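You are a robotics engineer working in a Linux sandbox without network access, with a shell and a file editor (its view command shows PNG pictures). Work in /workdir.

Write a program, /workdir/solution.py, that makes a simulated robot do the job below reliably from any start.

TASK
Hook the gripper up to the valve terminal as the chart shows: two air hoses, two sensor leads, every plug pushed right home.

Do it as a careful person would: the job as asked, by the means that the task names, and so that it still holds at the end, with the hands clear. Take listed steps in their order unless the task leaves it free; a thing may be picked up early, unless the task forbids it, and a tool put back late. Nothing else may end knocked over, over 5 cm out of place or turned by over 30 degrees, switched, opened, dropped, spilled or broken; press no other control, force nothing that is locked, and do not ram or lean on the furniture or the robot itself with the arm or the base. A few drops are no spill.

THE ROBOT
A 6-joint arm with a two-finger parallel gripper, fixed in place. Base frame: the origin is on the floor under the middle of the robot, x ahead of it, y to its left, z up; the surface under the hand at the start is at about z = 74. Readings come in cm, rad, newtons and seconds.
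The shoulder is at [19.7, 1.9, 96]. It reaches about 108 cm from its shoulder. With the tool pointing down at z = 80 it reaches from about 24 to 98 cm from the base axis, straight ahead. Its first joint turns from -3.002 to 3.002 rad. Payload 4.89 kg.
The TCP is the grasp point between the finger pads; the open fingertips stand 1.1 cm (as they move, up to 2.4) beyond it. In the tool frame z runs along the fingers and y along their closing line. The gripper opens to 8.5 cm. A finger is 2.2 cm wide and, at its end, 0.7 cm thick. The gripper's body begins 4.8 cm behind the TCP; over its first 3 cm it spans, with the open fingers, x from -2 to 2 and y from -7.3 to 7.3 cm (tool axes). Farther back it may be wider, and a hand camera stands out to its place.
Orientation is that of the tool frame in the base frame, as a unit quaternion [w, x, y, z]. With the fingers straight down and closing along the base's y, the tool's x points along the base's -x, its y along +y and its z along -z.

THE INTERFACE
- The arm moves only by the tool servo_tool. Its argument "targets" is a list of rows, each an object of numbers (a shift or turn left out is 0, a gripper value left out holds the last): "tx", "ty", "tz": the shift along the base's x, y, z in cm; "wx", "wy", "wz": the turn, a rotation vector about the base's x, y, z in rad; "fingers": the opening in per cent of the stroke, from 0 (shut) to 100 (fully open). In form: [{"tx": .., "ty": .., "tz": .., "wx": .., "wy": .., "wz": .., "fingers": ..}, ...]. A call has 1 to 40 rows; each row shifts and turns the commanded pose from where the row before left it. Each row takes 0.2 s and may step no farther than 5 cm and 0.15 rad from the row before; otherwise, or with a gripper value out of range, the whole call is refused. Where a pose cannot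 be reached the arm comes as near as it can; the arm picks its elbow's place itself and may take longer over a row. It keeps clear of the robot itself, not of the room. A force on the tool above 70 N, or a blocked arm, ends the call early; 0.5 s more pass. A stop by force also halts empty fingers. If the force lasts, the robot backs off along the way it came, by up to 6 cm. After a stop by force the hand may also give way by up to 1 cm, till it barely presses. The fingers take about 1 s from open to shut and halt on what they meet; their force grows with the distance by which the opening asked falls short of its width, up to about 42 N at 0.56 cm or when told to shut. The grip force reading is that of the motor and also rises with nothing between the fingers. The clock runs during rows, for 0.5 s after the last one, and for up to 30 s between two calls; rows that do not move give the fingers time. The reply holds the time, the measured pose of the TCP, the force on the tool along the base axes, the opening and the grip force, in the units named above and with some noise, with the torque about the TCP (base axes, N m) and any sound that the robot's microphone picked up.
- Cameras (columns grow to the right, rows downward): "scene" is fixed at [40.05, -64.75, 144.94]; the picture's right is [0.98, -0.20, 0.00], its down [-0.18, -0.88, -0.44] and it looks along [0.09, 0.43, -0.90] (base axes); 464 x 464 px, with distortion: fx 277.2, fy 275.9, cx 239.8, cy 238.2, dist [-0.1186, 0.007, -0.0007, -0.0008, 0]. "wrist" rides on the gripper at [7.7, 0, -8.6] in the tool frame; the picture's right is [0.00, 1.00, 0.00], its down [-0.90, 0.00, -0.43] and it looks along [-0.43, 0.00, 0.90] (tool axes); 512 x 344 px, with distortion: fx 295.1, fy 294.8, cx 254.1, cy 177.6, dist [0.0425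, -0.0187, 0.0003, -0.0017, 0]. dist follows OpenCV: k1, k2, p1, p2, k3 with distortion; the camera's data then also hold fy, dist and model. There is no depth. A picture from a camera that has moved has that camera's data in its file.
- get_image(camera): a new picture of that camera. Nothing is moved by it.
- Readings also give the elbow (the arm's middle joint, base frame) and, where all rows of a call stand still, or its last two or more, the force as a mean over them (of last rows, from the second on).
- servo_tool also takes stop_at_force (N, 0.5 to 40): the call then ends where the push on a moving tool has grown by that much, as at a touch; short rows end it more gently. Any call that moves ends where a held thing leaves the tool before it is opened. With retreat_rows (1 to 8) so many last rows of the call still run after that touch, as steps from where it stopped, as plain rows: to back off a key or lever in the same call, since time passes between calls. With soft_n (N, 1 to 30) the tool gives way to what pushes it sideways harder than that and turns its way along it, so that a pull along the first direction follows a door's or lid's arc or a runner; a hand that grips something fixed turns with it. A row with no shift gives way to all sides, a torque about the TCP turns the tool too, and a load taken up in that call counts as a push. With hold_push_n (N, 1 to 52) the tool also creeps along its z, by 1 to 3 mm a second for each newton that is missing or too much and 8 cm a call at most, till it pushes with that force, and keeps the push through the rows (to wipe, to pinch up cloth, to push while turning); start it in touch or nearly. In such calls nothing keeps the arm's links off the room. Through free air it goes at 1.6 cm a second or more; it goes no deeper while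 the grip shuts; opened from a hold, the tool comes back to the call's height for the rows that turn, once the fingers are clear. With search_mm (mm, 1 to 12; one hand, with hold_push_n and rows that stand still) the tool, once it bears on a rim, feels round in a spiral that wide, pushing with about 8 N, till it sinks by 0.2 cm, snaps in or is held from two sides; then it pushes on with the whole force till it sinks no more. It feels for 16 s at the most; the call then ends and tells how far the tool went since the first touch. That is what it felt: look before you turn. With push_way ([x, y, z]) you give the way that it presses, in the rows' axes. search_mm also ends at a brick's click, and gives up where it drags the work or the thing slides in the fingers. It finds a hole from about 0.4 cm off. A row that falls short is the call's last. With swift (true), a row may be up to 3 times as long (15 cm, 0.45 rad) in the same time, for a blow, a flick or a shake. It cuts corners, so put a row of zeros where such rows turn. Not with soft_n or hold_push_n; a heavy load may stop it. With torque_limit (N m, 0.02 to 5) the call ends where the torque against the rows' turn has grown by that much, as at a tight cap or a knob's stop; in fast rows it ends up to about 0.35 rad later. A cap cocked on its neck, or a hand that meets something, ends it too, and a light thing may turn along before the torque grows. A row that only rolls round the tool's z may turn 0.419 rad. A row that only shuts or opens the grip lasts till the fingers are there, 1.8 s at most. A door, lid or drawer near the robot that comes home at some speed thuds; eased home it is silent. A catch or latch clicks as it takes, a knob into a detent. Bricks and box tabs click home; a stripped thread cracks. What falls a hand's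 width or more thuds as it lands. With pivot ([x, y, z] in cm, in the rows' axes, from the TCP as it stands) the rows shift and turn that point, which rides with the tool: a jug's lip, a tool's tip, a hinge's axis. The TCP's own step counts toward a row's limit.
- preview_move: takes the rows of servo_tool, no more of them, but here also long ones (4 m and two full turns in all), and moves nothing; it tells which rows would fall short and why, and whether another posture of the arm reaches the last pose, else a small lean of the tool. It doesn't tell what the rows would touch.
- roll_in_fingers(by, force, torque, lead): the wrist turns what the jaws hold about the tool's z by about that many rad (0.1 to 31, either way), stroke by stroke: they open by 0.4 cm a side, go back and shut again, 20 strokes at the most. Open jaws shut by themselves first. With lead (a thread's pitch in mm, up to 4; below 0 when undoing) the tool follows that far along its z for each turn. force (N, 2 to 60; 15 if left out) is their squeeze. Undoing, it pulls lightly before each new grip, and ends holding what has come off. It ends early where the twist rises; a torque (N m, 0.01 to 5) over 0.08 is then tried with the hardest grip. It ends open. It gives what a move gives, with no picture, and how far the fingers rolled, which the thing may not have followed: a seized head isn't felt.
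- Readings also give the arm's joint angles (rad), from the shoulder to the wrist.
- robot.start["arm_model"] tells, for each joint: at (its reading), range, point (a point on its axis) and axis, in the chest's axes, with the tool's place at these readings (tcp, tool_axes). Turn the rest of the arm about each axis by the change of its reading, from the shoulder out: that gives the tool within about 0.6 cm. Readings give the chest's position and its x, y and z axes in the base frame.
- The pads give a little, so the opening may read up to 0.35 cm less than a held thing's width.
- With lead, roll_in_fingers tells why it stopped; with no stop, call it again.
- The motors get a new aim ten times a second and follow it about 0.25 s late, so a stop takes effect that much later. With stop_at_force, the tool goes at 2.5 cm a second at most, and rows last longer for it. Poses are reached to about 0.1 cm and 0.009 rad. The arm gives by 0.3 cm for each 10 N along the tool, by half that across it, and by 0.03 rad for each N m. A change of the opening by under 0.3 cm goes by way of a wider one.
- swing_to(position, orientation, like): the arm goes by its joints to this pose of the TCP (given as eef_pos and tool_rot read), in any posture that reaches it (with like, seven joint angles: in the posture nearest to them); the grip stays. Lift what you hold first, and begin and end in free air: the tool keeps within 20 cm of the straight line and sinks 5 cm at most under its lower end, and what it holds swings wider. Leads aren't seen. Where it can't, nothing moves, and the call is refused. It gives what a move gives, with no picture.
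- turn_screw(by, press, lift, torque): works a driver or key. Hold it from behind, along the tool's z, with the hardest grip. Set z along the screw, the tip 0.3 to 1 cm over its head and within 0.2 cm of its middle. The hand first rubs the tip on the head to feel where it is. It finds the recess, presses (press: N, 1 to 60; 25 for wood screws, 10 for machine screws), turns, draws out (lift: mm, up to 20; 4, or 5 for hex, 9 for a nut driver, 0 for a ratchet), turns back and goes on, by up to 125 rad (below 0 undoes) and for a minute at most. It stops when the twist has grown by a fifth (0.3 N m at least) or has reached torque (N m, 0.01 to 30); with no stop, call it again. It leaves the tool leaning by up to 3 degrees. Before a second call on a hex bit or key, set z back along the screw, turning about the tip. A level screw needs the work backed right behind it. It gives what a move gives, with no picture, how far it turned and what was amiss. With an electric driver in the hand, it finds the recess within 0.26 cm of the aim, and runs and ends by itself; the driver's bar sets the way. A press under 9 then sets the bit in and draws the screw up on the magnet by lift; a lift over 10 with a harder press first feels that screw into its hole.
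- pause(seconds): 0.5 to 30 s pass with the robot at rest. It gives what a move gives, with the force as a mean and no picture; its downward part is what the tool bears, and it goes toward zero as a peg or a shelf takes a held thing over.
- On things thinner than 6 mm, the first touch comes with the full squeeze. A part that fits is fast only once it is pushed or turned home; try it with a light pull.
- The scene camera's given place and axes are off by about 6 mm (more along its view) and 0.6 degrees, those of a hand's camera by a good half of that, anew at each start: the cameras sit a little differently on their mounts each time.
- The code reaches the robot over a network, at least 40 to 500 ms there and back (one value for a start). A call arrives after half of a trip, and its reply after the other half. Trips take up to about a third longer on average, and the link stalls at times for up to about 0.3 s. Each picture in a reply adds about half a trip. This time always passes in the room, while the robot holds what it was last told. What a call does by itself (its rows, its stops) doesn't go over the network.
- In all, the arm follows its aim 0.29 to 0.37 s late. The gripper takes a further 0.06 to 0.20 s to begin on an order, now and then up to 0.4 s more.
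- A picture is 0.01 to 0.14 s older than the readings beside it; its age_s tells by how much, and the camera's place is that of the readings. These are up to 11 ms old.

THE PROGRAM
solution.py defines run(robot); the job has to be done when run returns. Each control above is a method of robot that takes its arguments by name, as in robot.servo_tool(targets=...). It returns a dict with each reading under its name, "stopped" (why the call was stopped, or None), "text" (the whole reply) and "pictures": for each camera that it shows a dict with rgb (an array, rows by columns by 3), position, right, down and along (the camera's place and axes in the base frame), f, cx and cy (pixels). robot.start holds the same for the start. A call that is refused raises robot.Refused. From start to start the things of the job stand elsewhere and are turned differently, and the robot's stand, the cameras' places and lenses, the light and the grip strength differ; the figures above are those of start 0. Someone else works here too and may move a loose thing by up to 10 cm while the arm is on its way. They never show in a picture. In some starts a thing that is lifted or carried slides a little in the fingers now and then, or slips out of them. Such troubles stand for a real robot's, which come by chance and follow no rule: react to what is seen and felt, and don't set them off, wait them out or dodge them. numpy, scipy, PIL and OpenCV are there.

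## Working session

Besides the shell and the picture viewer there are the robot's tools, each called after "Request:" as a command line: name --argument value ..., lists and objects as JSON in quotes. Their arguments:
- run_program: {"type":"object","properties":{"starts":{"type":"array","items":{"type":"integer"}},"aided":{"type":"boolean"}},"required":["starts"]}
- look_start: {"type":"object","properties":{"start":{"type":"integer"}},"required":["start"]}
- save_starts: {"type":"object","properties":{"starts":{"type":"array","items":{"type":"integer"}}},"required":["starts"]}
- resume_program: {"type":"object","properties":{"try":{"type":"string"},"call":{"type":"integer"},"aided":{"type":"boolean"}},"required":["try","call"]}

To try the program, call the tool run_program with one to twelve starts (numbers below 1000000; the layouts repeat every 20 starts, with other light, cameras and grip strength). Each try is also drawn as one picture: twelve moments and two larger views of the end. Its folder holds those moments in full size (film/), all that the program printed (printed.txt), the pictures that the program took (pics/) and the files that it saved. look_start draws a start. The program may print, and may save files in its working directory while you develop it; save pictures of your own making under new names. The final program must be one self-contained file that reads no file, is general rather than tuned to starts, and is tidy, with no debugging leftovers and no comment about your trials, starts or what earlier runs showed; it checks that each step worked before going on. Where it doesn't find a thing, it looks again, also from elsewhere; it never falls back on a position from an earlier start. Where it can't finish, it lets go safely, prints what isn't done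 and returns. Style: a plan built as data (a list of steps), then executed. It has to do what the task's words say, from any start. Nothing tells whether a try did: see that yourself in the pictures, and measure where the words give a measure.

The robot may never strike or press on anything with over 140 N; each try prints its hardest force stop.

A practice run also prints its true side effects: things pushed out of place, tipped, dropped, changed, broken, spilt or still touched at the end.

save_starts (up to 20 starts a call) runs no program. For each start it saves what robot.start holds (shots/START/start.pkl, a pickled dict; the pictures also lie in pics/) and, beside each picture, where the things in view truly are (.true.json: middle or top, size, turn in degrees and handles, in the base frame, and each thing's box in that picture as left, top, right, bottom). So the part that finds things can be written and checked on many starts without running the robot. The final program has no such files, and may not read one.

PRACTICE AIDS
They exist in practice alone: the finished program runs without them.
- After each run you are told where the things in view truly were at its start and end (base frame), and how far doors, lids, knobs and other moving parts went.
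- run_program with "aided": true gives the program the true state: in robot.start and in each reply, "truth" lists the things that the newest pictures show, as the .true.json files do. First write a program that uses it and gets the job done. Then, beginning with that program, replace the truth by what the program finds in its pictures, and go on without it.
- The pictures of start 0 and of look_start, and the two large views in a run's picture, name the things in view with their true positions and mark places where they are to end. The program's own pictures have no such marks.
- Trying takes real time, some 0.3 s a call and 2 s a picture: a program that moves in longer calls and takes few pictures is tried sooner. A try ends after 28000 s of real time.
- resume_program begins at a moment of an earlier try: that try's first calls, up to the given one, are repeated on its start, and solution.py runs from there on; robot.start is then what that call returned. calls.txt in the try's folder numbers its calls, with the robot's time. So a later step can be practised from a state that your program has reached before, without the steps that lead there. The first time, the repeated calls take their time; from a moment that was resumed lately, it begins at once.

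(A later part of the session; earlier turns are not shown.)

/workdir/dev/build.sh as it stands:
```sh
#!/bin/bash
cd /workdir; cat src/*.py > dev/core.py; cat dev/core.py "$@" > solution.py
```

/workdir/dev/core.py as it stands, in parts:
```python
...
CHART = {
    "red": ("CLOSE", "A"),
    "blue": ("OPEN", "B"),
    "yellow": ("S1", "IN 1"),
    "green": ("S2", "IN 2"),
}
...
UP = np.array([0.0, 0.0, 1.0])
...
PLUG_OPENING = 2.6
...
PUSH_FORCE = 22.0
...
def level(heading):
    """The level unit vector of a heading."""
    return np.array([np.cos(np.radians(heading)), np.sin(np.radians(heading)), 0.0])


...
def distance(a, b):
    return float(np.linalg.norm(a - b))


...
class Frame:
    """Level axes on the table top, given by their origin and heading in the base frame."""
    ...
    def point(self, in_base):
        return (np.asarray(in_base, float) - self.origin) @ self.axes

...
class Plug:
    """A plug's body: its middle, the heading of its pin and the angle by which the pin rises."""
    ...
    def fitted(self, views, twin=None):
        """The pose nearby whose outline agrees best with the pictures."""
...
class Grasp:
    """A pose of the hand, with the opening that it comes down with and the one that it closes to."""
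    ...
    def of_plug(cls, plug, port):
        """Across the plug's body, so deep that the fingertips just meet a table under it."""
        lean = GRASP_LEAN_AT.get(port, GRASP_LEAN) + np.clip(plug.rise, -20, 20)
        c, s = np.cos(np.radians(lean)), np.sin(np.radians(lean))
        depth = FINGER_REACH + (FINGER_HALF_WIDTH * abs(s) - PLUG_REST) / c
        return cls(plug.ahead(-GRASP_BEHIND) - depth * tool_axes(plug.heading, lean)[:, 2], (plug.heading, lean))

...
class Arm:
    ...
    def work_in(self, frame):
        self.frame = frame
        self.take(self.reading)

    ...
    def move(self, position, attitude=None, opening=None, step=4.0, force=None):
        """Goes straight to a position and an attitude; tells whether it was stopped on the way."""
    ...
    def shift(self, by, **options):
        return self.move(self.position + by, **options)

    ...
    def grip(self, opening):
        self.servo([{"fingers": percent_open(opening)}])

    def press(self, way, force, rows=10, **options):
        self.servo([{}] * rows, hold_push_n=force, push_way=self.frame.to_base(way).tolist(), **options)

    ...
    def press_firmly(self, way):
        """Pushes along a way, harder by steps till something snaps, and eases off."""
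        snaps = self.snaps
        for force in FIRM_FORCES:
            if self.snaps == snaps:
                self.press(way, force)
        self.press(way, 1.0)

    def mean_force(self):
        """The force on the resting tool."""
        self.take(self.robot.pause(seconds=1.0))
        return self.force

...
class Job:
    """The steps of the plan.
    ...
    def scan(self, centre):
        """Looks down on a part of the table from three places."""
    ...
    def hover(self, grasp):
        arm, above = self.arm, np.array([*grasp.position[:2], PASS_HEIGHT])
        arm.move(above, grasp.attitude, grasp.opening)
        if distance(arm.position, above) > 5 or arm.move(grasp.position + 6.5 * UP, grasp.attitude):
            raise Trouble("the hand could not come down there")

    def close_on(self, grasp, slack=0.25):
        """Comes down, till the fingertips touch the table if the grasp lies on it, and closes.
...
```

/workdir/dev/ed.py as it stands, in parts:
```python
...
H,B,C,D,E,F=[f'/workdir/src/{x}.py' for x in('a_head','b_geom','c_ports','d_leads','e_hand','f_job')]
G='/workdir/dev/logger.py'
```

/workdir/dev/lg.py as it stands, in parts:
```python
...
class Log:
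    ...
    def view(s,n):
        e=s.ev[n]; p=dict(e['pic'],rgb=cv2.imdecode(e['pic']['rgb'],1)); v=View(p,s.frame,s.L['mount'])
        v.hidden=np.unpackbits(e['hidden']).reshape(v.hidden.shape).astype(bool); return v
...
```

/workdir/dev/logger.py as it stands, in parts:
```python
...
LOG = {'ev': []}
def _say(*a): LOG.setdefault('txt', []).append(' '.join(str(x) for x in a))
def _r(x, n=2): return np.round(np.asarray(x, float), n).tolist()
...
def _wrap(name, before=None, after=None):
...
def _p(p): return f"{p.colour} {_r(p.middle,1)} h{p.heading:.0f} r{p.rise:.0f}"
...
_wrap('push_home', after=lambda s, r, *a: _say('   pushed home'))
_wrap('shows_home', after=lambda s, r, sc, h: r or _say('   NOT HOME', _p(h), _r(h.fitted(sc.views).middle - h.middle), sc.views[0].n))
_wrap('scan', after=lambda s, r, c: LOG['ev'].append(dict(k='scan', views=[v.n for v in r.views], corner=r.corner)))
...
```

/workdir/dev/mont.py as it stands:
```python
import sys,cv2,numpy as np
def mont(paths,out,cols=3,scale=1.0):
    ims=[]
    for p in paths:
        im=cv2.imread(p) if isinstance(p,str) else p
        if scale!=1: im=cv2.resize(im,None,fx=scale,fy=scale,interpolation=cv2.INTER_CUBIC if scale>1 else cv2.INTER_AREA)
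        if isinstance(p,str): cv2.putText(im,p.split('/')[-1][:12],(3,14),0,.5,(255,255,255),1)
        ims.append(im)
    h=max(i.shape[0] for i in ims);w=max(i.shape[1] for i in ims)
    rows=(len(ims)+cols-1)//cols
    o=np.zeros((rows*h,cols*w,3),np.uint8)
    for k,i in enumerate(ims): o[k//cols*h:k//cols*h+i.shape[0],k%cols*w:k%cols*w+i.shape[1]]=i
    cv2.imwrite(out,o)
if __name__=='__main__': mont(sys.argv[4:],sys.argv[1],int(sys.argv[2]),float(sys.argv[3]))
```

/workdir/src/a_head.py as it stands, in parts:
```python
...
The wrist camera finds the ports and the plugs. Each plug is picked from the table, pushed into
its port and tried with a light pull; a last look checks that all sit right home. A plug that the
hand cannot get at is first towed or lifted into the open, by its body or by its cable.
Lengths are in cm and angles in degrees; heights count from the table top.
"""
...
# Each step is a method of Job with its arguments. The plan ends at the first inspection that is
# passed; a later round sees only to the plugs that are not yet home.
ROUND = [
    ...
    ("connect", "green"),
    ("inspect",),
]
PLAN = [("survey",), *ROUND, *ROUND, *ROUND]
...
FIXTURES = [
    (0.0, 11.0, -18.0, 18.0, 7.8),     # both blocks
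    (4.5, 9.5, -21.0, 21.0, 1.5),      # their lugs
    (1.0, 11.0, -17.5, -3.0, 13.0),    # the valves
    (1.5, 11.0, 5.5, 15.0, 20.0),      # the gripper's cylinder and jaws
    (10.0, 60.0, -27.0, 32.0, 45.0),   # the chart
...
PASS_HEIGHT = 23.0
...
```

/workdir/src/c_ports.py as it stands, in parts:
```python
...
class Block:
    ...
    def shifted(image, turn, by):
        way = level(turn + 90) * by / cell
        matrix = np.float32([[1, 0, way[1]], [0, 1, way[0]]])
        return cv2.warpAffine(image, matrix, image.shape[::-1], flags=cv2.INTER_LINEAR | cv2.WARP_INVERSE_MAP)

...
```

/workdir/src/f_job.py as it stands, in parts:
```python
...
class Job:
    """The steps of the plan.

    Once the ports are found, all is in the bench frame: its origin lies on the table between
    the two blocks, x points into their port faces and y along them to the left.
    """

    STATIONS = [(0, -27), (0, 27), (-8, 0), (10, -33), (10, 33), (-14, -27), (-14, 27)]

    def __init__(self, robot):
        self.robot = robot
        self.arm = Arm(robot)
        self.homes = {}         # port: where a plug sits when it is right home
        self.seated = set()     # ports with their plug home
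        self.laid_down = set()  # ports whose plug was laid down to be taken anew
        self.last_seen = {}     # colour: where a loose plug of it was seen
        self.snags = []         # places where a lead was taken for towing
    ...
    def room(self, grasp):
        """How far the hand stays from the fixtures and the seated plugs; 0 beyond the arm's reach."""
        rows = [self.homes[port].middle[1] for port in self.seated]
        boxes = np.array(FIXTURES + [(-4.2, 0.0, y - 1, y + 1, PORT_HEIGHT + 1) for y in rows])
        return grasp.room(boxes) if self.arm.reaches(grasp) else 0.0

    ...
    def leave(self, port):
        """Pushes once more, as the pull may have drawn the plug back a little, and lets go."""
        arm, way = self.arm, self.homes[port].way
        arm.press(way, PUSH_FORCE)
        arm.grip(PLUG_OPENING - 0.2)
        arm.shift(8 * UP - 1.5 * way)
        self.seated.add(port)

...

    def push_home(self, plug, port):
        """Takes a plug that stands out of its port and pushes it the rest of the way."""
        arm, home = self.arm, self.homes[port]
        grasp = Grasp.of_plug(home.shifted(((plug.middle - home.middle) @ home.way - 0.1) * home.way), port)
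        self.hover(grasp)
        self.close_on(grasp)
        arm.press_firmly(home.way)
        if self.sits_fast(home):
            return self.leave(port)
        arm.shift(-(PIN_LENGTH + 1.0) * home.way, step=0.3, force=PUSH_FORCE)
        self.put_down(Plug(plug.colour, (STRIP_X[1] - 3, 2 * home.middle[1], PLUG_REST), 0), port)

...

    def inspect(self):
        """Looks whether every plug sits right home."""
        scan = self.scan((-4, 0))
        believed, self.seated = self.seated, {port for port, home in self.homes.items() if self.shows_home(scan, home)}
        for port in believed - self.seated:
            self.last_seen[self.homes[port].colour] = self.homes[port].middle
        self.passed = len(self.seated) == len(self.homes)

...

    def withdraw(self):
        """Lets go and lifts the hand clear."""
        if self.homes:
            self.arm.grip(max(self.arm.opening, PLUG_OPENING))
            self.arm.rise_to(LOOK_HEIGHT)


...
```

View /workdir/runs/037_start238/film.png

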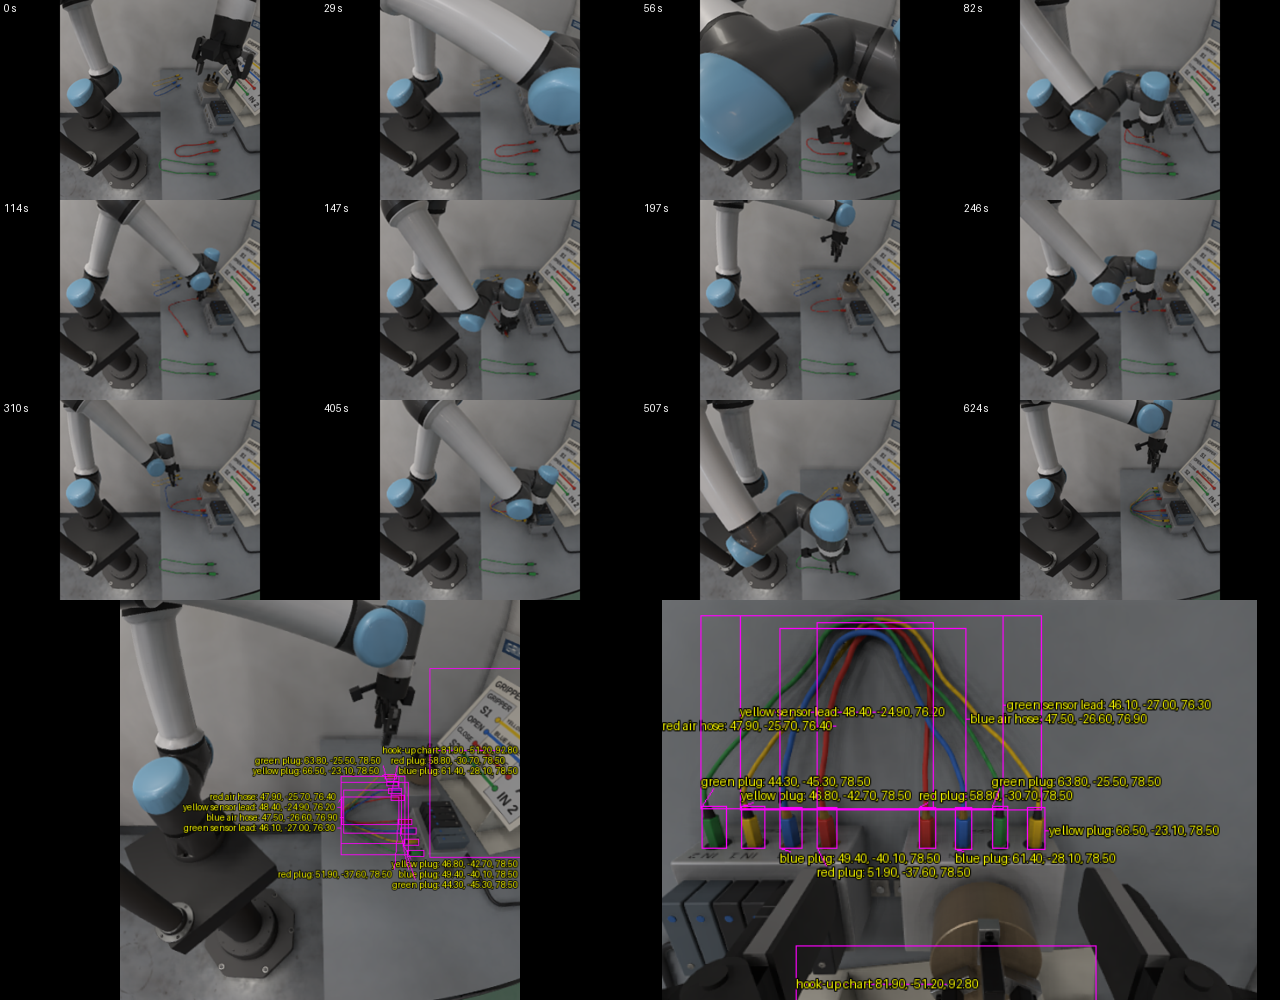

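```bash
cd /workdir; f=$(ls shots/0/pics/*.true.json 2>/dev/null | head -1); echo $f; head -c 700 $f; echo; ls dev; python3 - <<'E'
import cv2,numpy as np
ims=[cv2.imread(f'runs/037_start238/pics/{n}_wrist.png') for n in (312,314,316)]
print([i.shape for i in ims])
cv2.imwrite('v/s238.png',np.vstack([cv2.resize(i,None,fx=1.6,fy=1.6,interpolation=cv2.INTER_CUBIC) for i in ims]))
E
```

```text
shots/0/pics/000_scene.true.json
{"time_s": 0.0, "things": [{"name": "yellow sensor lead", "centre": [59.4, -18.4, 74.3], "corners": [[52.3, -11.8, 74.2], [50.4, -14.7, 74.2], [67.7, -26.2, 74.6], [70.2, -22.1, 74.6]], "top_z": 74.7, "box": [239, 184, 306, 215]}, {"name": "yellow plug", "centre": [72.4, -23.4, 74.6], "size": [1.5, 1.3, 5.0], "yaw": -121.0, "tilt": 90, "foot_top_z": [74.0, 75.3], "box": [306, 201, 323, 208]}, {"name": "yellow plug", "centre": [69.9, -27.5, 74.6], "size": [1.5, 1.3, 5.0], "yaw": -121.0, "tilt": 90, "foot_top_z": [74.0, 75.3], "box": [303, 213, 315, 220]}, {"name": "blue air hose", "centre": [38.5, -17.7, 74.3], "corners": [[32.5, -12.6, 74.0], [31.0, -15.8, 74.0], [45.8, -23.8, 74.7], [47.8, 
aided1.py
b1.py
build.sh
core.py
core_old.py
data.py
dropper.py
e1.py
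e2.py
e20.py
e21.py
e22.py
e23.py
e24.py
e25.py
e26.py
e27.py
e28.py
e29.py
e3.py
e4.py
e5.py
e6.py
e7.py
ed.py
exp2.py
exp3.py
exp_head.py
lg.py
lib.py
logger.py
m1.py
m2.py
mont.py
probe1.py
res.py
sum.sh
surv.py
survey_run.py
t1.py
t10.py
t11.py
t12.py
t13.py
t14.py
t15.py
t16.py
t17.py
t18.py
t19.py
t2.py
t3.py
t4.py
t5.py
t6.py
t7.py
t8.py
t9.py
x1.py
x2.py
x2s.py
x3.py
[(344, 512, 3), (344, 512, 3), (344, 512, 3)]
```

View /workdir/v/s238.png

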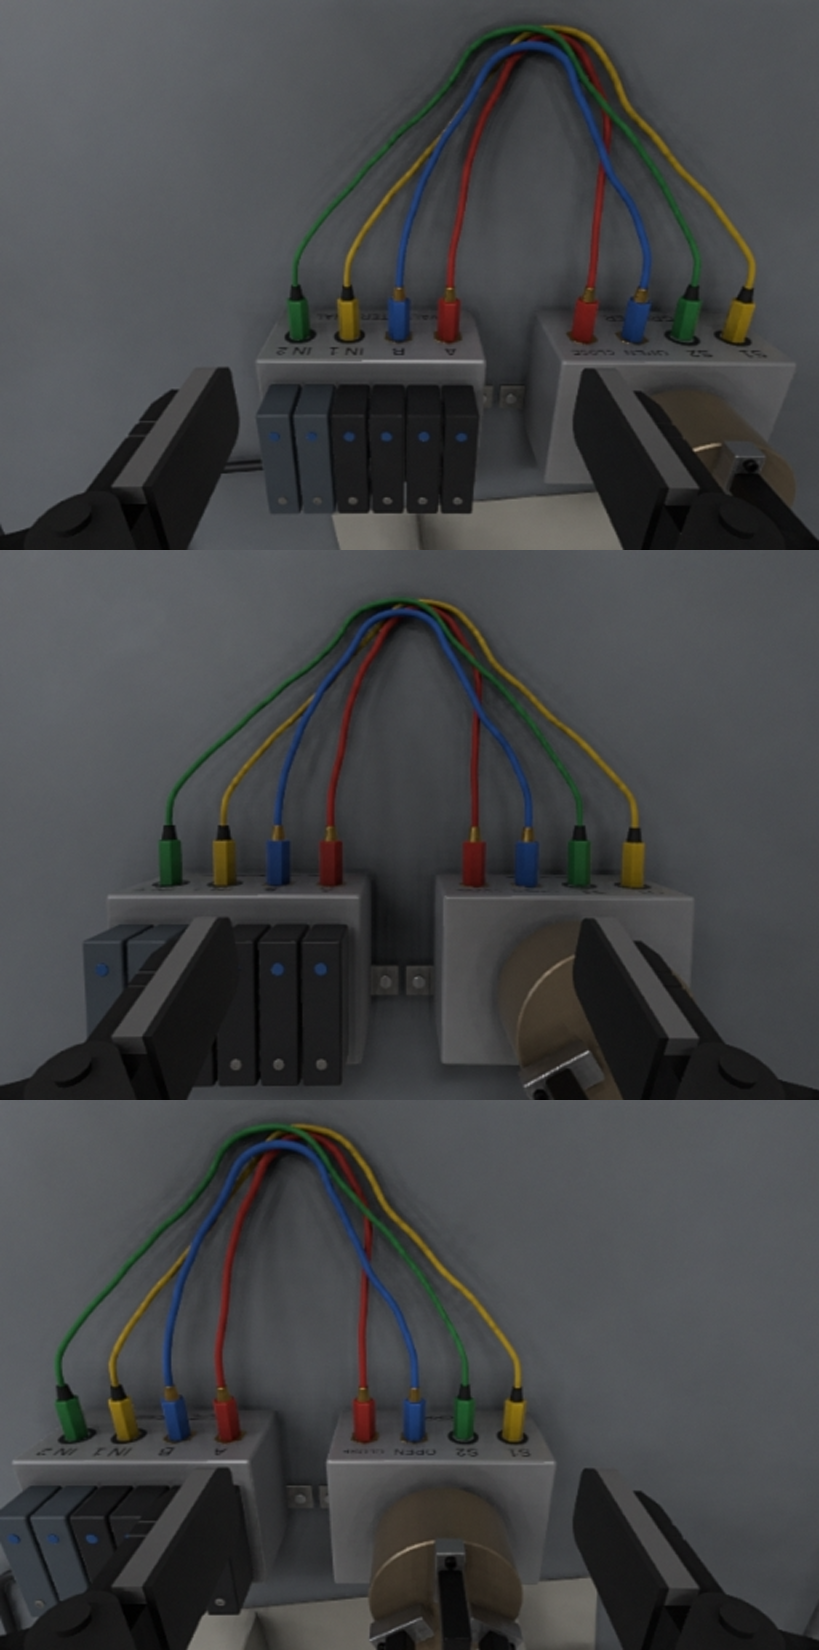

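```bash
cd /workdir; cat dev/lg.py; cat runs/037_start238/pics/314_wrist.json; echo; ls -d runs/03[4-7]* | tr '\n' ' '; nproc
```

```text
import sys,pickle,glob; sys.path.insert(0,'/workdir/dev')
from core import *
from mont import mont
class Log:
    def __init__(s,d):
        d=glob.glob(f'/workdir/runs/{d}')[0]
        s.L=L=pickle.load(open(d+'/log.pkl','rb')); s.frame=Frame(*L['origin'][:2],L['heading']); s.ev=L['ev']
        s.homes={k:Plug(*v) for k,v in L['homes'].items()}
    def view(s,n):
        e=s.ev[n]; p=dict(e['pic'],rgb=cv2.imdecode(e['pic']['rgb'],1)); v=View(p,s.frame,s.L['mount'])
        v.hidden=np.unpackbits(e['hidden']).reshape(v.hidden.shape).astype(bool); return v
    def img(s,n,crop=None,scale=1):
        im=s.view(n).rgb[...,::-1].copy()
        if crop: im=im[crop[1]:crop[3],crop[0]:crop[2]]
        im=cv2.resize(im,None,fx=scale,fy=scale,interpolation=cv2.INTER_CUBIC); im=cv2.convertScaleAbs(im,alpha=125/np.median(s.view(n).rgb[:200]))
        cv2.putText(im,str(n),(3,14),0,.5,(255,255,255),1); return im
    def scan(s,n):
        e=next(e for e in s.ev if e['k']=='scan' and n in e['views'])
        return Scan([s.view(i) for i in e['views']],e['corner'][1]-Scan.LOW[1])
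    def job(s):
        j=Job.__new__(Job); j.arm=Arm.__new__(Arm); j.arm.frame=s.frame; j.homes=s.homes; j.seated=set(); j.last_seen={}; j.snags=[]; j.hauls=collections.Counter(); return j
BGR=dict(red=(0,0,255),blue=(255,80,0),yellow=(0,220,255),green=(0,200,0))
def plan(sc,marks=(),S=12):
    H,W=int(50*S),int(44*S); im=np.full((H,W,3),60,np.uint8)
    px=lambda p:(int((sc.corner[1]+44-p[1])*S),int((sc.corner[0]+50-p[0])*S))
    for b in FIXTURES: cv2.rectangle(im,px((b[0],b[2])),px((b[1],b[3])),(130,130,130))
    for c,P in sc.points.items():
        for p in P[np.argsort(P[:,2])]: cv2.circle(im,px(p),1,tuple(int(x*(.55+.45*min(p[2]/5,1))+(90 if p[2]>5.5 else 0)) for x in BGR[c]),-1)
    for m in marks:
        if isinstance(m,Plug): cv2.arrowedLine(im,px(m.ahead(-1.5)),px(m.ahead(2.8)),(255,255,255),1)
        elif isinstance(m,Grasp):
            t=m.position+FINGER_REACH*m.axes[:,2]; w=m.opening/2+.7
            cv2.polylines(im,[np.int32([px(t+level_axes(m.heading)@[x*1.1,y*w,0]) for x,y in((1,1),(1,-1),(-1,-1),(-1,1))])],True,(255,0,255))
        else:
            for p in m: cv2.circle(im,px(p),2,(255,255,255),-1)
    return im
{"position": [51.94, -30.46, 110.7], "right": [0.7058, 0.7084, 0.0033], "down": [0.7053, -0.7031, 0.0914], "along": [0.067, -0.0622, -0.9958], "f": 295.1, "cx": 254.1, "cy": 177.6, "fy": 294.8, "dist": [0.0425, -0.0187, 0.0003, -0.0017, 0], "model": "radial", "age_s": 0.022}
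runs/034_start140 runs/034_start143 runs/034_start151 runs/034_start152 runs/034_start153 runs/034_start154 runs/034_start155 runs/034_start156 runs/035_start144 runs/035_start146 runs/035_start147 runs/035_start149 runs/035_start150 runs/035_start158 runs/035_start159 runs/035_start163 runs/035_start165 runs/035_start183 runs/036_start200 runs/036_start201 runs/036_start202 runs/036_start203 runs/036_start204 runs/036_start207 runs/036_start208 runs/036_start211 runs/036_start213 runs/036_start216 runs/037_start221 runs/037_start223 runs/037_start225 runs/037_start226 runs/037_start229 runs/037_start230 runs/037_start232 runs/037_start234 runs/037_start235 runs/037_start237 runs/037_start238 runs/037_start239 2
```

```bash
cd /workdir; cat > dev/t20.py <<'E'
from lg import *
import json,os
# depth of each plug in the last scan, relative to the median of its block
def lastviews(d):
    fs=sorted(glob.glob(d+'/pics/*_wrist.png'))[-3:]
    out=[]
    for f in fs:
        j=json.load(open(f[:-4]+'.json')); j['rgb']=cv2.imread(f)[...,::-1].copy(); out.append(j)
    return out
order=['S1','S2','OPEN','CLOSE','A','B','IN 1','IN 2']
for d in sorted(glob.glob('/workdir/runs/03[4-6]*')):
    g=Log(os.path.basename(d)); e=[e for e in g.ev if e['k']=='scan'][-1]; vs=[g.view(i) for i in e['views']]
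    off=[(g.homes[p].fitted(vs).middle-g.homes[p].middle)@g.homes[p].way for p in order]
    print(os.path.basename(d),' '.join(f'{o:5.2f}' for o in off), len([e for e in g.L['txt'] if 'NOT HOME' in e]))
g=Log('036_start200')
print({p:np.round(g.homes[p].middle,2).tolist() for p in order})
E
cd dev; python3 t20.py
```

```text
034_start140  0.01  0.07  0.07  0.13  0.16  0.14  0.11  0.13 0
034_start143  0.02  0.03  0.05  0.11  0.13  0.09  0.08  0.06 1
034_start151  0.02  0.04  0.05  0.11  0.08  0.12  0.06  0.06 0
034_start152  0.04  0.06  0.06  0.11  0.13  0.13  0.07  0.08 0
034_start153  0.12  0.03  0.14  0.16  0.16  0.08  0.11  0.08 0
034_start154  0.07  0.02  0.08  0.10  0.11  0.09  0.04  0.05 0
034_start155 -0.06  0.06  0.08  0.12  0.16  0.16  0.11  0.10 0
034_start156 -0.01  0.02  0.06  0.06  0.07  0.04  0.03  0.00 0
035_start144  0.04 -0.00  0.06  0.12  0.13  0.02  0.08  0.08 0
035_start146 -0.01  0.01  0.02  0.10  0.10  0.06  0.04  0.02 0
035_start147  0.01  0.04  0.09  0.12  0.13  0.11  0.07  0.00 0
035_start149  0.02  0.04  0.05  0.11  0.11  0.11  0.05  0.02 0
035_start150  0.01  0.02  0.09  0.11  0.11  0.10  0.06  0.05 0
035_start158  0.06  0.08  0.05  0.14  0.12  0.11  0.09  0.09 0
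035_start159  0.01 -0.05  0.07  0.10  0.11  0.07  0.10  0.06 0
035_start163  0.07  0.06  0.10  0.11  0.15  0.10  0.08  0.10 3
035_start165  0.09  0.08  0.10  0.12  0.14  0.11  0.10  0.08 0
035_start183  0.08  0.04  0.11  0.12  0.14  0.13  0.06  0.07 0
036_start200  0.08  0.02  0.08  0.11  0.12  0.12  0.06  0.07 0
036_start201 -0.04  0.03  0.07  0.09  0.08  0.10  0.05  0.03 0
036_start202  0.07  0.06  0.10  0.13  0.14  0.12  0.08  0.06 0
036_start203  0.03  0.06  0.11  0.08  0.11  0.10  0.09  0.09 0
036_start204  0.03  0.08  0.07  0.10  0.13  0.11  0.07  0.09 0
036_start207  0.11  0.08  0.15  0.17  0.18  0.17  0.17  0.20 0
036_start208  0.05  0.07  0.10  0.13  0.13  0.12  0.10  0.09 0
036_start211  0.00  0.02  0.04  0.09  0.11  0.10  0.05  0.04 0
036_start213  0.02  0.06  0.06  0.11  0.15  0.14  0.10  0.11 0
036_start216  0.02  0.07  0.10  0.11  0.14  0.13  0.09  0.06 0
{'S1': [-1.5, 15.71, 4.48], 'S2': [-1.5, 12.11, 4.48], 'OPEN': [-1.5, 8.51, 4.48], 'CLOSE': [-1.5, 4.91, 4.48], 'A': [-1.5, -4.91, 4.48], 'B': [-1.5, -8.51, 4.48], 'IN 1': [-1.5, -12.11, 4.48], 'IN 2': [-1.5, -15.71, 4.48]}
```

```bash
cd /workdir; cat > dev/exp4.py <<'E'


def run(robot):
    job = Job(robot); arm = job.arm
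    mids = np.array([[66.47,-23.05],[63.92,-25.59],[61.38,-28.14],[58.83,-30.68],[51.89,-37.62],[49.35,-40.17],[46.80,-42.71],[44.26,-45.26]])
    o = mids.mean(0) + 1.5 * level(-45)[:2]
    bench = Frame(*o, -45); arm.work_in(bench)
    order = ['S1','S2','OPEN','CLOSE','A','B','IN 1','IN 2']
    col = {p: c for c, ps in CHART.items() for p in ps}
    for p, m in zip(order, mids): job.homes[p] = Plug(col[p], bench.point([*m, 78.48]), 0)
    job.seated = set(order)
    def measure(tag):
        sc = job.scan((-4, 0))
        off = np.array([(job.homes[p].fitted(sc.views).middle - job.homes[p].middle)[0] for p in order])
        if not hasattr(job, 'base'): job.base = off
        print(tag, np.round(off, 2), 'change', np.round(off - job.base, 2))
    def take(port):
        g = Grasp.of_plug(job.homes[port].shifted(np.array([-0.1, 0, 0])), port); job.hover(g); job.close_on(g); return arm.position
    def letgo():
        arm.grip(PLUG_OPENING - .2); arm.shift(8 * UP - 1.5 * np.array([1., 0, 0]))
    X = np.array([1., 0, 0])
    measure('start')
    p0 = take('S2'); n = arm.snaps; arm.press(X, PUSH_FORCE); print('push S2', np.round(arm.position - p0, 2), np.round(arm.force, 1), 'snaps', arm.snaps - n); letgo(); measure('pushed')
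    for port in ('IN 1', 'A'):
      for f in (5, 8, 11, 14, 18):
        p0 = take(port); n = arm.snaps
        st = arm.shift(-0.9 * X, step=0.1, force=f); F = arm.mean_force()
        print(port, 'pull', f, st, np.round(arm.position - p0, 2), np.round(F, 1), [l for l in arm.reading['text'].splitlines() if l.startswith('heard')])
        letgo(); measure('  pulled')
        p0 = take(port); arm.press(X, PUSH_FORCE); print('  push', np.round(arm.position - p0, 2), np.round(arm.force, 1), 'snaps', arm.snaps - n)
        if not st: arm.press_firmly(X); print('  firm snaps', arm.snaps - n)
        letgo(); measure('  pushed')
        if not st: break
E
dev/build.sh dev/exp4.py
```

```text
(no output)
```

Request:
resume_program --try "037_start238" --call 273

```text
start 238: the program ran to its end; ended at 1049 s after 259 calls; force stops 0; side effects: none; picture: runs/038_start238/film.png
truly, at the start (base frame, cm): yellow sensor lead middle [61.1, 2.5, 74.2]; yellow plug middle [74.8, -0.5, 74.6], turned -112.0 degrees; yellow plug middle [73.0, -4.9, 74.6], turned -112.0 degrees; blue air hose middle [52.8, -5.2, 74.3]; blue plug middle [64.8, -5.0, 74.7], turned -100.0 degrees; blue plug middle [63.9, -9.7, 74.7], turned -100.0 degrees; red air hose middle [29.3, -45.3, 74.3]; red plug middle [39.6, -50.9, 74.7], turned -128.0 degrees; red plug middle [37.0, -54.8, 74.7], turned -131.0 degrees; green sensor lead middle [19.7, -46.7, 74.3]; green plug middle [29.7, -56.2, 74.6], turned -138.0 degrees; green plug middle [26.4, -59.0, 74.6], turned -142.0 degrees
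truly, at the end (base frame, cm): yellow sensor lead middle [48.3, -24.8, 76.1]; yellow plug middle [66.5, -23.1, 78.5], turned -135.0 degrees; yellow plug middle [46.6, -42.5, 78.4], turned -135.0 degrees; blue air hose middle [47.4, -26.6, 76.9]; blue plug middle [61.4, -28.1, 78.5], turned -135.0 degrees; blue plug middle [49.4, -40.1, 78.5], turned -136.0 degrees; red air hose middle [47.8, -25.6, 76.4]; red plug middle [58.8, -30.7, 78.5], turned -135.0 degrees; red plug middle [51.7, -37.4, 78.5], turned -135.0 degrees; green sensor lead middle [46.2, -27.0, 76.3]; green plug middle [63.9, -25.6, 78.5], turned -135.0 degrees; green plug middle [44.3, -45.3, 78.5], turned -135.0 degrees; hook-up chart middle [81.9, -51.2, 92.8], turned -128.0 degrees
5 -0.13 -0.17 -0.21 -0.27 -0.3 ] change [-0.01  0.07 -0.02 -0.01 -0.03 -0.03 -0.05 -0.03]
IN 1 pull 5 True [0. 0. 0.] [-0.4  0.1 -0.2] []
  pulled [-0.18 -0.15 -0.15 -0.14 -0.17 -0.21 -0.26 -0.27] change [-0.03  0.07 -0.02 -0.03 -0.03 -0.02 -0.03  0.  ]
  push [ 0.11 -0.01 -0.04] [-20.9  -1.1   4.9] snaps 0
  pushed [-0.15 -0.12 -0.13 -0.11 -0.17 -0.2  -0.25 -0.29] change [-0.    0.09  0.    0.   -0.03 -0.01 -0.03 -0.02]
IN 1 pull 8 True [-0.08  0.    0.  ] [-2.8 -0.6 -0.2] []
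  pulled [-0.17 -0.15 -0.16 -0.13 -0.17 -0.2  -0.32 -0.28] change [-0.02  0.06 -0.02 -0.02 -0.03 -0.02 -0.09 -0.02]
  push [ 0.08 -0.02  0.  ] [-20.9  -3.6   5.4] snaps 0
  pushed [-0.15 -0.14 -0.13 -0.11 -0.14 -0.18 -0.23 -0.27] change [ 0.    0.08  0.   -0.   -0.    0.   -0.   -0.  ]
IN 1 pull 11 False [-0.77 -0.01 -0.01] [ 3.2 -1.1  2.3] []
  pulled [-0.15 -0.13 -0.13 -0.11 -0.15 -0.19 -1.04 -0.28] change [ 0.    0.09  0.    0.01 -0.01 -0.01 -0.81 -0.01]
  push [ 0.59 -0.01  0.07] [-19.   -0.2   5.6] snaps 0
  firm snaps 0
  pushed [-0.15 -0.15 -0.13 -0.12 -0.17 -0.2  -0.51 -0.28] change [-0.    0.07 -0.   -0.   -0.03 -0.02 -0.28 -0.01]
A pull 5 True [-0.01  0.01  0.  ] [-0.1 -0.   0.5] []
  pulled [-0.13 -0.11 -0.12 -0.1  -0.14 -0.17 -0.49 -0.25] change [ 0.02  0.11  0.01  0.02  0.    0.01 -0.27  0.02]
  push [0.08 0.03 0.  ] [-22.6  -1.3   5.7] snaps 0
  pushed [-0.12 -0.11 -0.12 -0.09 -0.12 -0.17 -0.46 -0.24] change [ 0.03  0.11  0.01  0.03  0.02  0.01 -0.24  0.02]
A pull 8 True [-0.03 -0.    0.  ] [-0.4 -3.7 -1.3] []
  pulled [-0.16 -0.14 -0.14 -0.12 -0.16 -0.19 -0.5  -0.27] change [-0.01  0.07 -0.01 -0.   -0.02 -0.01 -0.27 -0.01]
  push [0.04 0.02 0.03] [-23.7   2.3   7. ] snaps 0
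  pushed [-0.17 -0.15 -0.15 -0.12 -0.15 -0.19 -0.51 -0.28] change [-0.02  0.07 -0.01 -0.01 -0.01 -0.01 -0.28 -0.02]
A pull 11 True [-0.58  0.   -0.01] [-6.5 -3.8  1.2] []
  pulled [-0.14 -0.12 -0.12 -0.1  -0.73 -0.18 -0.49 -0.28] change [ 0.01  0.09  0.01  0.01 -0.59 -0.   -0.26 -0.01]
  push [0.53 0.02 0.04] [-21.   -1.6   5.7] snaps 0
  pushed [-0.15 -0.13 -0.12 -0.12 -0.19 -0.18 -0.5  -0.26] change [-0.    0.09  0.01 -0.01 -0.05  0.01 -0.28  0.01]
A pull 14 False [-0.68 -0.04  0.  ] [4.2 2.4 2.4] []
  pulled [-0.13 -0.12 -0.12 -0.09 -0.9  -0.18 -0.48 -0.27] change [ 0.02  0.1   0.02  0.02 -0.76  0.   -0.25 -0.  ]
  push [ 0.54 -0.01  0.02] [-21.3  -3.3   5.5] snaps 0
  firm snaps 0
  pushed [-0.13 -0.12 -0.12 -0.09 -0.35 -0.18 -0.47 -0.25] change [ 0.02  0.09  0.01  0.02 -0.21  0.01 -0.25  0.01]
```

```bash
cd /workdir; dev/build.sh; md5sum solution.py old/final_candidate_1.py; cat runs/038_start238/printed.txt | head -8
```

```text
f544a51c81bb45225d4246b526677dd7  solution.py
f544a51c81bb45225d4246b526677dd7  old/final_candidate_1.py
start [-0.15 -0.22 -0.13 -0.11 -0.14 -0.18 -0.22 -0.27] change [0. 0. 0. 0. 0. 0. 0. 0.]
push S2 [ 0.14  0.   -0.02] [-20.6  -2.1   7.4] snaps 0
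pushed [-0.16 -0.15 -0.15 -0.13 -0.17 -0.21 -0.27 -0.3 ] change [-0.01  0.07 -0.02 -0.01 -0.03 -0.03 -0.05 -0.03]
IN 1 pull 5 True [0. 0. 0.] [-0.4  0.1 -0.2] []
  pulled [-0.18 -0.15 -0.15 -0.14 -0.17 -0.21 -0.26 -0.27] change [-0.03  0.07 -0.02 -0.03 -0.03 -0.02 -0.03  0.  ]
  push [ 0.11 -0.01 -0.04] [-20.9  -1.1   4.9] snaps 0
  pushed [-0.15 -0.12 -0.13 -0.11 -0.17 -0.2  -0.25 -0.29] change [-0.    0.09  0.    0.   -0.03 -0.01 -0.03 -0.02]
IN 1 pull 8 True [-0.08  0.    0.  ] [-2.8 -0.6 -0.2] []
```

```bash
cd /workdir; python3 - <<'E'
s=open('dev/exp4.py').read()
s=s[:s.index("    measure('start')")]+'''    measure('start')
    heard = lambda: [l for l in arm.reading['text'].splitlines() if l.startswith('heard')]
    for port in ('IN 1', 'A'):
        take(port); arm.press(X, PUSH_FORCE); arm.press(X, 1.0); p0 = arm.position
        for d in (0.25, 0.35, 0.45, 0.6, 0.8, 1.0):
            arm.move(p0 - d * X, step=0.05); h = heard(); F = arm.mean_force(); out = arm.position - p0
            n = arm.snaps; arm.press(X, PUSH_FORCE); h2 = heard(); arm.press(X, 1.0)
            print(port, 'd', d, 'out', np.round(out[0], 2), 'F', np.round(F, 1), h, '| back', np.round((arm.position - p0)[0], 2), h2, 'snaps', arm.snaps - n)
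        arm.press(X, PUSH_FORCE); letgo(); measure('  after')
'''
open('dev/exp5.py','w').write(s)
E
dev/build.sh dev/exp5.py
```

```text
(no output)
```

Request:
resume_program --try "037_start238" --call 273

```text
start 238: the program ran to its end; ended at 824 s after 90 calls; force stops 0; side effects: none; picture: runs/039_start238/film.png
truly, at the start (base frame, cm): yellow sensor lead middle [61.1, 2.5, 74.2]; yellow plug middle [74.8, -0.5, 74.6], turned -112.0 degrees; yellow plug middle [73.0, -4.9, 74.6], turned -112.0 degrees; blue air hose middle [52.8, -5.2, 74.3]; blue plug middle [64.8, -5.0, 74.7], turned -100.0 degrees; blue plug middle [63.9, -9.7, 74.7], turned -100.0 degrees; red air hose middle [29.3, -45.3, 74.3]; red plug middle [39.6, -50.9, 74.7], turned -128.0 degrees; red plug middle [37.0, -54.8, 74.7], turned -131.0 degrees; green sensor lead middle [19.7, -46.7, 74.3]; green plug middle [29.7, -56.2, 74.6], turned -138.0 degrees; green plug middle [26.4, -59.0, 74.6], turned -142.0 degrees
truly, at the end (base frame, cm): yellow sensor lead middle [48.4, -24.9, 76.2]; yellow plug middle [66.5, -23.1, 78.5], turned -135.0 degrees; yellow plug middle [46.8, -42.7, 78.5], turned -135.0 degrees; blue air hose middle [47.4, -26.6, 76.9]; blue plug middle [61.4, -28.1, 78.5], turned -135.0 degrees; blue plug middle [49.4, -40.1, 78.5], turned -136.0 degrees; red air hose middle [47.9, -25.7, 76.4]; red plug middle [58.8, -30.7, 78.5], turned -135.0 degrees; red plug middle [51.9, -37.6, 78.5], turned -135.0 degrees; green sensor lead middle [46.1, -27.0, 76.3]; green plug middle [63.8, -25.5, 78.5], turned -134.0 degrees; green plug middle [44.3, -45.3, 78.5], turned -135.0 degrees; hook-up chart middle [81.9, -51.2, 92.8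], turned -128.0 degrees
start [-0.14 -0.23 -0.15 -0.11 -0.15 -0.19 -0.24 -0.26] change [0. 0. 0. 0. 0. 0. 0. 0.]
IN 1 d 0.25 out -0.01 F [7.1 0.6 0.9] [] | back 0.15 [] snaps 0
IN 1 d 0.35 out 0.0 F [ 7.7 -0.1 -0.8] [] | back 0.21 [] snaps 0
IN 1 d 0.45 out -0.1 F [ 8.3 -0.7 -1.2] [] | back 0.21 [] snaps 0
IN 1 d 0.6 out -0.14 F [ 8.2 -0.7  0.5] [] | back 0.23 [] snaps 0
IN 1 d 0.8 out -0.62 F [ 3.3 -3.5 -0.8] [] | back 0.21 [] snaps 0
IN 1 d 1.0 out -0.97 F [ 0.1 -0.1  0.2] ['heard: pop'] | back 0.23 ['heard: snap'] snaps 1
  after [-0.13 -0.21 -0.11 -0.1  -0.13 -0.17 -0.23 -0.26] change [0.01 0.02 0.03 0.01 0.02 0.02 0.01 0.01]
A d 0.25 out -0.01 F [6.2 0.1 0. ] [] | back 0.01 [] snaps 0
A d 0.35 out 0.01 F [ 6.6  0.2 -1.1] [] | back 0.03 [] snaps 0
A d 0.45 out 0.01 F [10.   1.8 -0.2] [] | back 0.04 [] snaps 0
A d 0.6 out -0.13 F [10.2  0.8 -0.4] [] | back 0.05 [] snaps 0
A d 0.8 out -0.33 F [10.7  2.9  0. ] [] | back 0.02 [] snaps 0
A d 1.0 out -0.62 F [ 3.1  3.5 -0.4] [] | back 0.05 [] snaps 0
  after [-0.15 -0.24 -0.13 -0.11 -0.15 -0.19 -0.24 -0.27] change [-0.01 -0.    0.01 -0.01  0.    0.   -0.   -0.01]
```

```bash
cd /workdir; dev/build.sh; cat runs/039_start238/printed.txt
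```

```text
start [-0.14 -0.23 -0.15 -0.11 -0.15 -0.19 -0.24 -0.26] change [0. 0. 0. 0. 0. 0. 0. 0.]
IN 1 d 0.25 out -0.01 F [7.1 0.6 0.9] [] | back 0.15 [] snaps 0
IN 1 d 0.35 out 0.0 F [ 7.7 -0.1 -0.8] [] | back 0.21 [] snaps 0
IN 1 d 0.45 out -0.1 F [ 8.3 -0.7 -1.2] [] | back 0.21 [] snaps 0
IN 1 d 0.6 out -0.14 F [ 8.2 -0.7  0.5] [] | back 0.23 [] snaps 0
IN 1 d 0.8 out -0.62 F [ 3.3 -3.5 -0.8] [] | back 0.21 [] snaps 0
IN 1 d 1.0 out -0.97 F [ 0.1 -0.1  0.2] ['heard: pop'] | back 0.23 ['heard: snap'] snaps 1
  after [-0.13 -0.21 -0.11 -0.1  -0.13 -0.17 -0.23 -0.26] change [0.01 0.02 0.03 0.01 0.02 0.02 0.01 0.01]
A d 0.25 out -0.01 F [6.2 0.1 0. ] [] | back 0.01 [] snaps 0
A d 0.35 out 0.01 F [ 6.6  0.2 -1.1] [] | back 0.03 [] snaps 0
A d 0.45 out 0.01 F [10.   1.8 -0.2] [] | back 0.04 [] snaps 0
A d 0.6 out -0.13 F [10.2  0.8 -0.4] [] | back 0.05 [] snaps 0
A d 0.8 out -0.33 F [10.7  2.9  0. ] [] | back 0.02 [] snaps 0
A d 1.0 out -0.62 F [ 3.1  3.5 -0.4] [] | back 0.05 [] snaps 0
  after [-0.15 -0.24 -0.13 -0.11 -0.15 -0.19 -0.24 -0.27] change [-0.01 -0.    0.01 -0.01  0.    0.   -0.   -0.01]
```

```bash
cd /workdir; cat dev/ed.py; python3 - <<'E'
def sub(p, a, b):
    s = open(p).read(); assert s.count(a) == 1, (p, s.count(a), a); open(p, 'w').write(s.replace(a, b))
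H, F = 'src/a_head.py', 'src/f_job.py'
sub(H, '''its port and tried with a light pull; a last look checks that all sit right home. A plug that the
hand cannot get at is first towed or lifted into the open, by its body or by its cable.
''', '''its port and tried with a light pull. At the end each is pushed once more, and a last look checks
that all sit right home. A plug that the hand cannot get at is first towed or lifted into the open,
by its body or by its cable.
''')
sub(H, '''# passed; a later round sees only to the plugs that are not yet home.''', '''# passed; a later round connects only the plugs that are not yet home.''')
sub(H, '''    ("inspect",),
''', '''    ("firm_up",),
    ("inspect",),
''')
sub(F, '''    def push_home(self, plug, port):
        """Takes a plug that stands out of its port and pushes it the rest of the way."""
        arm, home = self.arm, self.homes[port]
        grasp = Grasp.of_plug(home.shifted(((plug.middle - home.middle) @ home.way - 0.1) * home.way), port)
        self.hover(grasp)
        self.close_on(grasp)
''', '''    def gap(self, scan, port):
        """How far a plug stands out of its port; infinite if it does not show there."""
        home = self.homes[port]
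        seen = home.fitted(scan.views)
        likeness = [value for value in map(seen.likeness, scan.views) if np.isfinite(value)]
        there = likeness and np.mean(likeness) > 0.4 and distance(seen.middle, home.middle) < 0.8
        return (home.middle - seen.middle) @ home.way if there else np.inf

    def take_in_port(self, port, gap):
        """Takes a plug that stands so far out of its port."""
        home = self.homes[port]
        grasp = Grasp.of_plug(home.shifted(-(gap + 0.1) * home.way), port)
        self.hover(grasp)
        self.close_on(grasp)

    def push_home(self, plug, port):
        """Takes a plug that stands out of its port and pushes it the rest of the way."""
        arm, home = self.arm, self.homes[port]
        self.take_in_port(port, (home.middle - plug.middle) @ home.way)
''')
s = open(F).read()
a, b = s.index('    def inspect(self):'), s.index('    def withdraw(self):')
s = s[:a] + '''    def firm_up(self):
        """Pushes each plug once more, as a pull on its cable may have drawn it back a little."""
        scan = self.scan(self.OVER_PORTS)
        for port in sorted(self.homes, key=lambda port: self.homes[port].middle[1]):
            gap = self.gap(scan, port)
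            try:
                if np.isfinite(gap):
                    self.take_in_port(port, gap)
                    self.leave(port)
            except Trouble as trouble:
                print(f"the plug in {port} was not pushed once more: {trouble}")
                self.withdraw()

    def inspect(self):
        """Looks whether every plug sits right home."""
        scan = self.scan(self.OVER_PORTS)
        believed, self.seated = self.seated, {port for port in self.homes if self.gap(scan, port) < 0.08}
        for port in believed - self.seated:
            self.last_seen[self.homes[port].colour] = self.homes[port].middle
        self.passed = len(self.seated) == len(self.homes)

''' + s[b:]
open(F, 'w').write(s)
sub(F, '''    STATIONS = [(0, -27), (0, 27), (-8, 0), (10, -33), (10, 33), (-14, -27), (-14, 27)]
''', '''    # Where to look for loose plugs, and where for those in their ports.
    STATIONS = [(0, -27), (0, 27), (-8, 0), (10, -33), (10, 33), (-14, -27), (-14, 27)]
    OVER_PORTS = (-4, 0)
''')
L = 'dev/logger.py'
sub(L, '''_wrap('shows_home', after=lambda s, r, sc, h: r or _say('   NOT HOME', _p(h), _r(h.fitted(sc.views).middle - h.middle), sc.views[0].n))''',
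 '''_wrap('gap', after=lambda s, r, sc, p: LOG.setdefault('gaps', []).append((p, float(r))) or r < 0.08 or _say('   NOT HOME', p, r, sc.views[0].n))
_wrap('firm_up', after=lambda s, r: _say('   FIRMED UP'))''')
E
dev/build.sh; cat > dev/t21.py <<'E'
from lg import *
g=Log('036_start200'); B=np.array(FIXTURES)
for p,h in g.homes.items():
    gr=Grasp.of_plug(h,p)
    print(p,[round(gr.shifted(z*UP).room(B),1) for z in (0,1,2,4,6.5,9,12,15,17)])
# transit between neighbours: from where leave() ends to the hover point
order=sorted(g.homes,key=lambda p:g.homes[p].middle[1])
for a,b in zip(order,order[1:]):
    ga,gb=Grasp.of_plug(g.homes[a],a),Grasp.of_plug(g.homes[b],b)
    p0=ga.position+8*UP-1.5*g.homes[a].way; p1=np.array([*gb.position[:2],PASS_HEIGHT])
    print(a,'->',b,min(round(Grasp(p0+t*(p1-p0),(0,ga.lean+t*(gb.lean-ga.lean))).room(B),1) for t in np.linspace(0,1,11)))
E
cd dev; python3 t21.py
```

```text
def sub(p,a,b):
    s=open(p).read(); assert a in s,(p,a); open(p,'w').write(s.replace(a,b))
def between(p,a,b,new):
    s=open(p).read(); i=s.index(a); j=s.index(b,i) if b else len(s); open(p,'w').write(s[:i]+new+s[j:])
H,B,C,D,E,F=[f'/workdir/src/{x}.py' for x in('a_head','b_geom','c_ports','d_leads','e_hand','f_job')]
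G='/workdir/dev/logger.py'
CLOSE [0.0, 0.0, 0.0, 0.0, 1.6, 1.8, 2.2, 2.3, 2.5]
A [0.7, 0.8, 0.8, 0.8, 1.8, 1.8, 3.4, 6.2, 6.3]
OPEN [0.0, 0.0, 0.0, 0.0, 2.2, 2.2, 2.2, 2.2, 2.6]
B [0.7, 0.8, 0.8, 0.8, 1.8, 1.8, 3.4, 6.2, 6.3]
S1 [0.0, 0.0, 0.0, 0.0, 1.6, 1.8, 2.2, 2.3, 2.5]
IN 1 [0.7, 0.8, 0.8, 0.8, 1.8, 1.8, 3.4, 6.2, 6.3]
S2 [0.0, 0.0, 0.0, 0.0, 2.2, 2.2, 2.2, 2.2, 2.6]
IN 2 [0.7, 0.8, 0.8, 0.8, 1.8, 1.8, 3.4, 6.2, 6.3]
IN 2 -> IN 1 3.0
IN 1 -> B 3.0
B -> A 3.0
A -> CLOSE 2.4
CLOSE -> OPEN 2.4
OPEN -> S2 2.4
S2 -> S1 2.4
```

```bash
cd /workdir; dev/build.sh dev/logger.py
```

```text
(no output)
```

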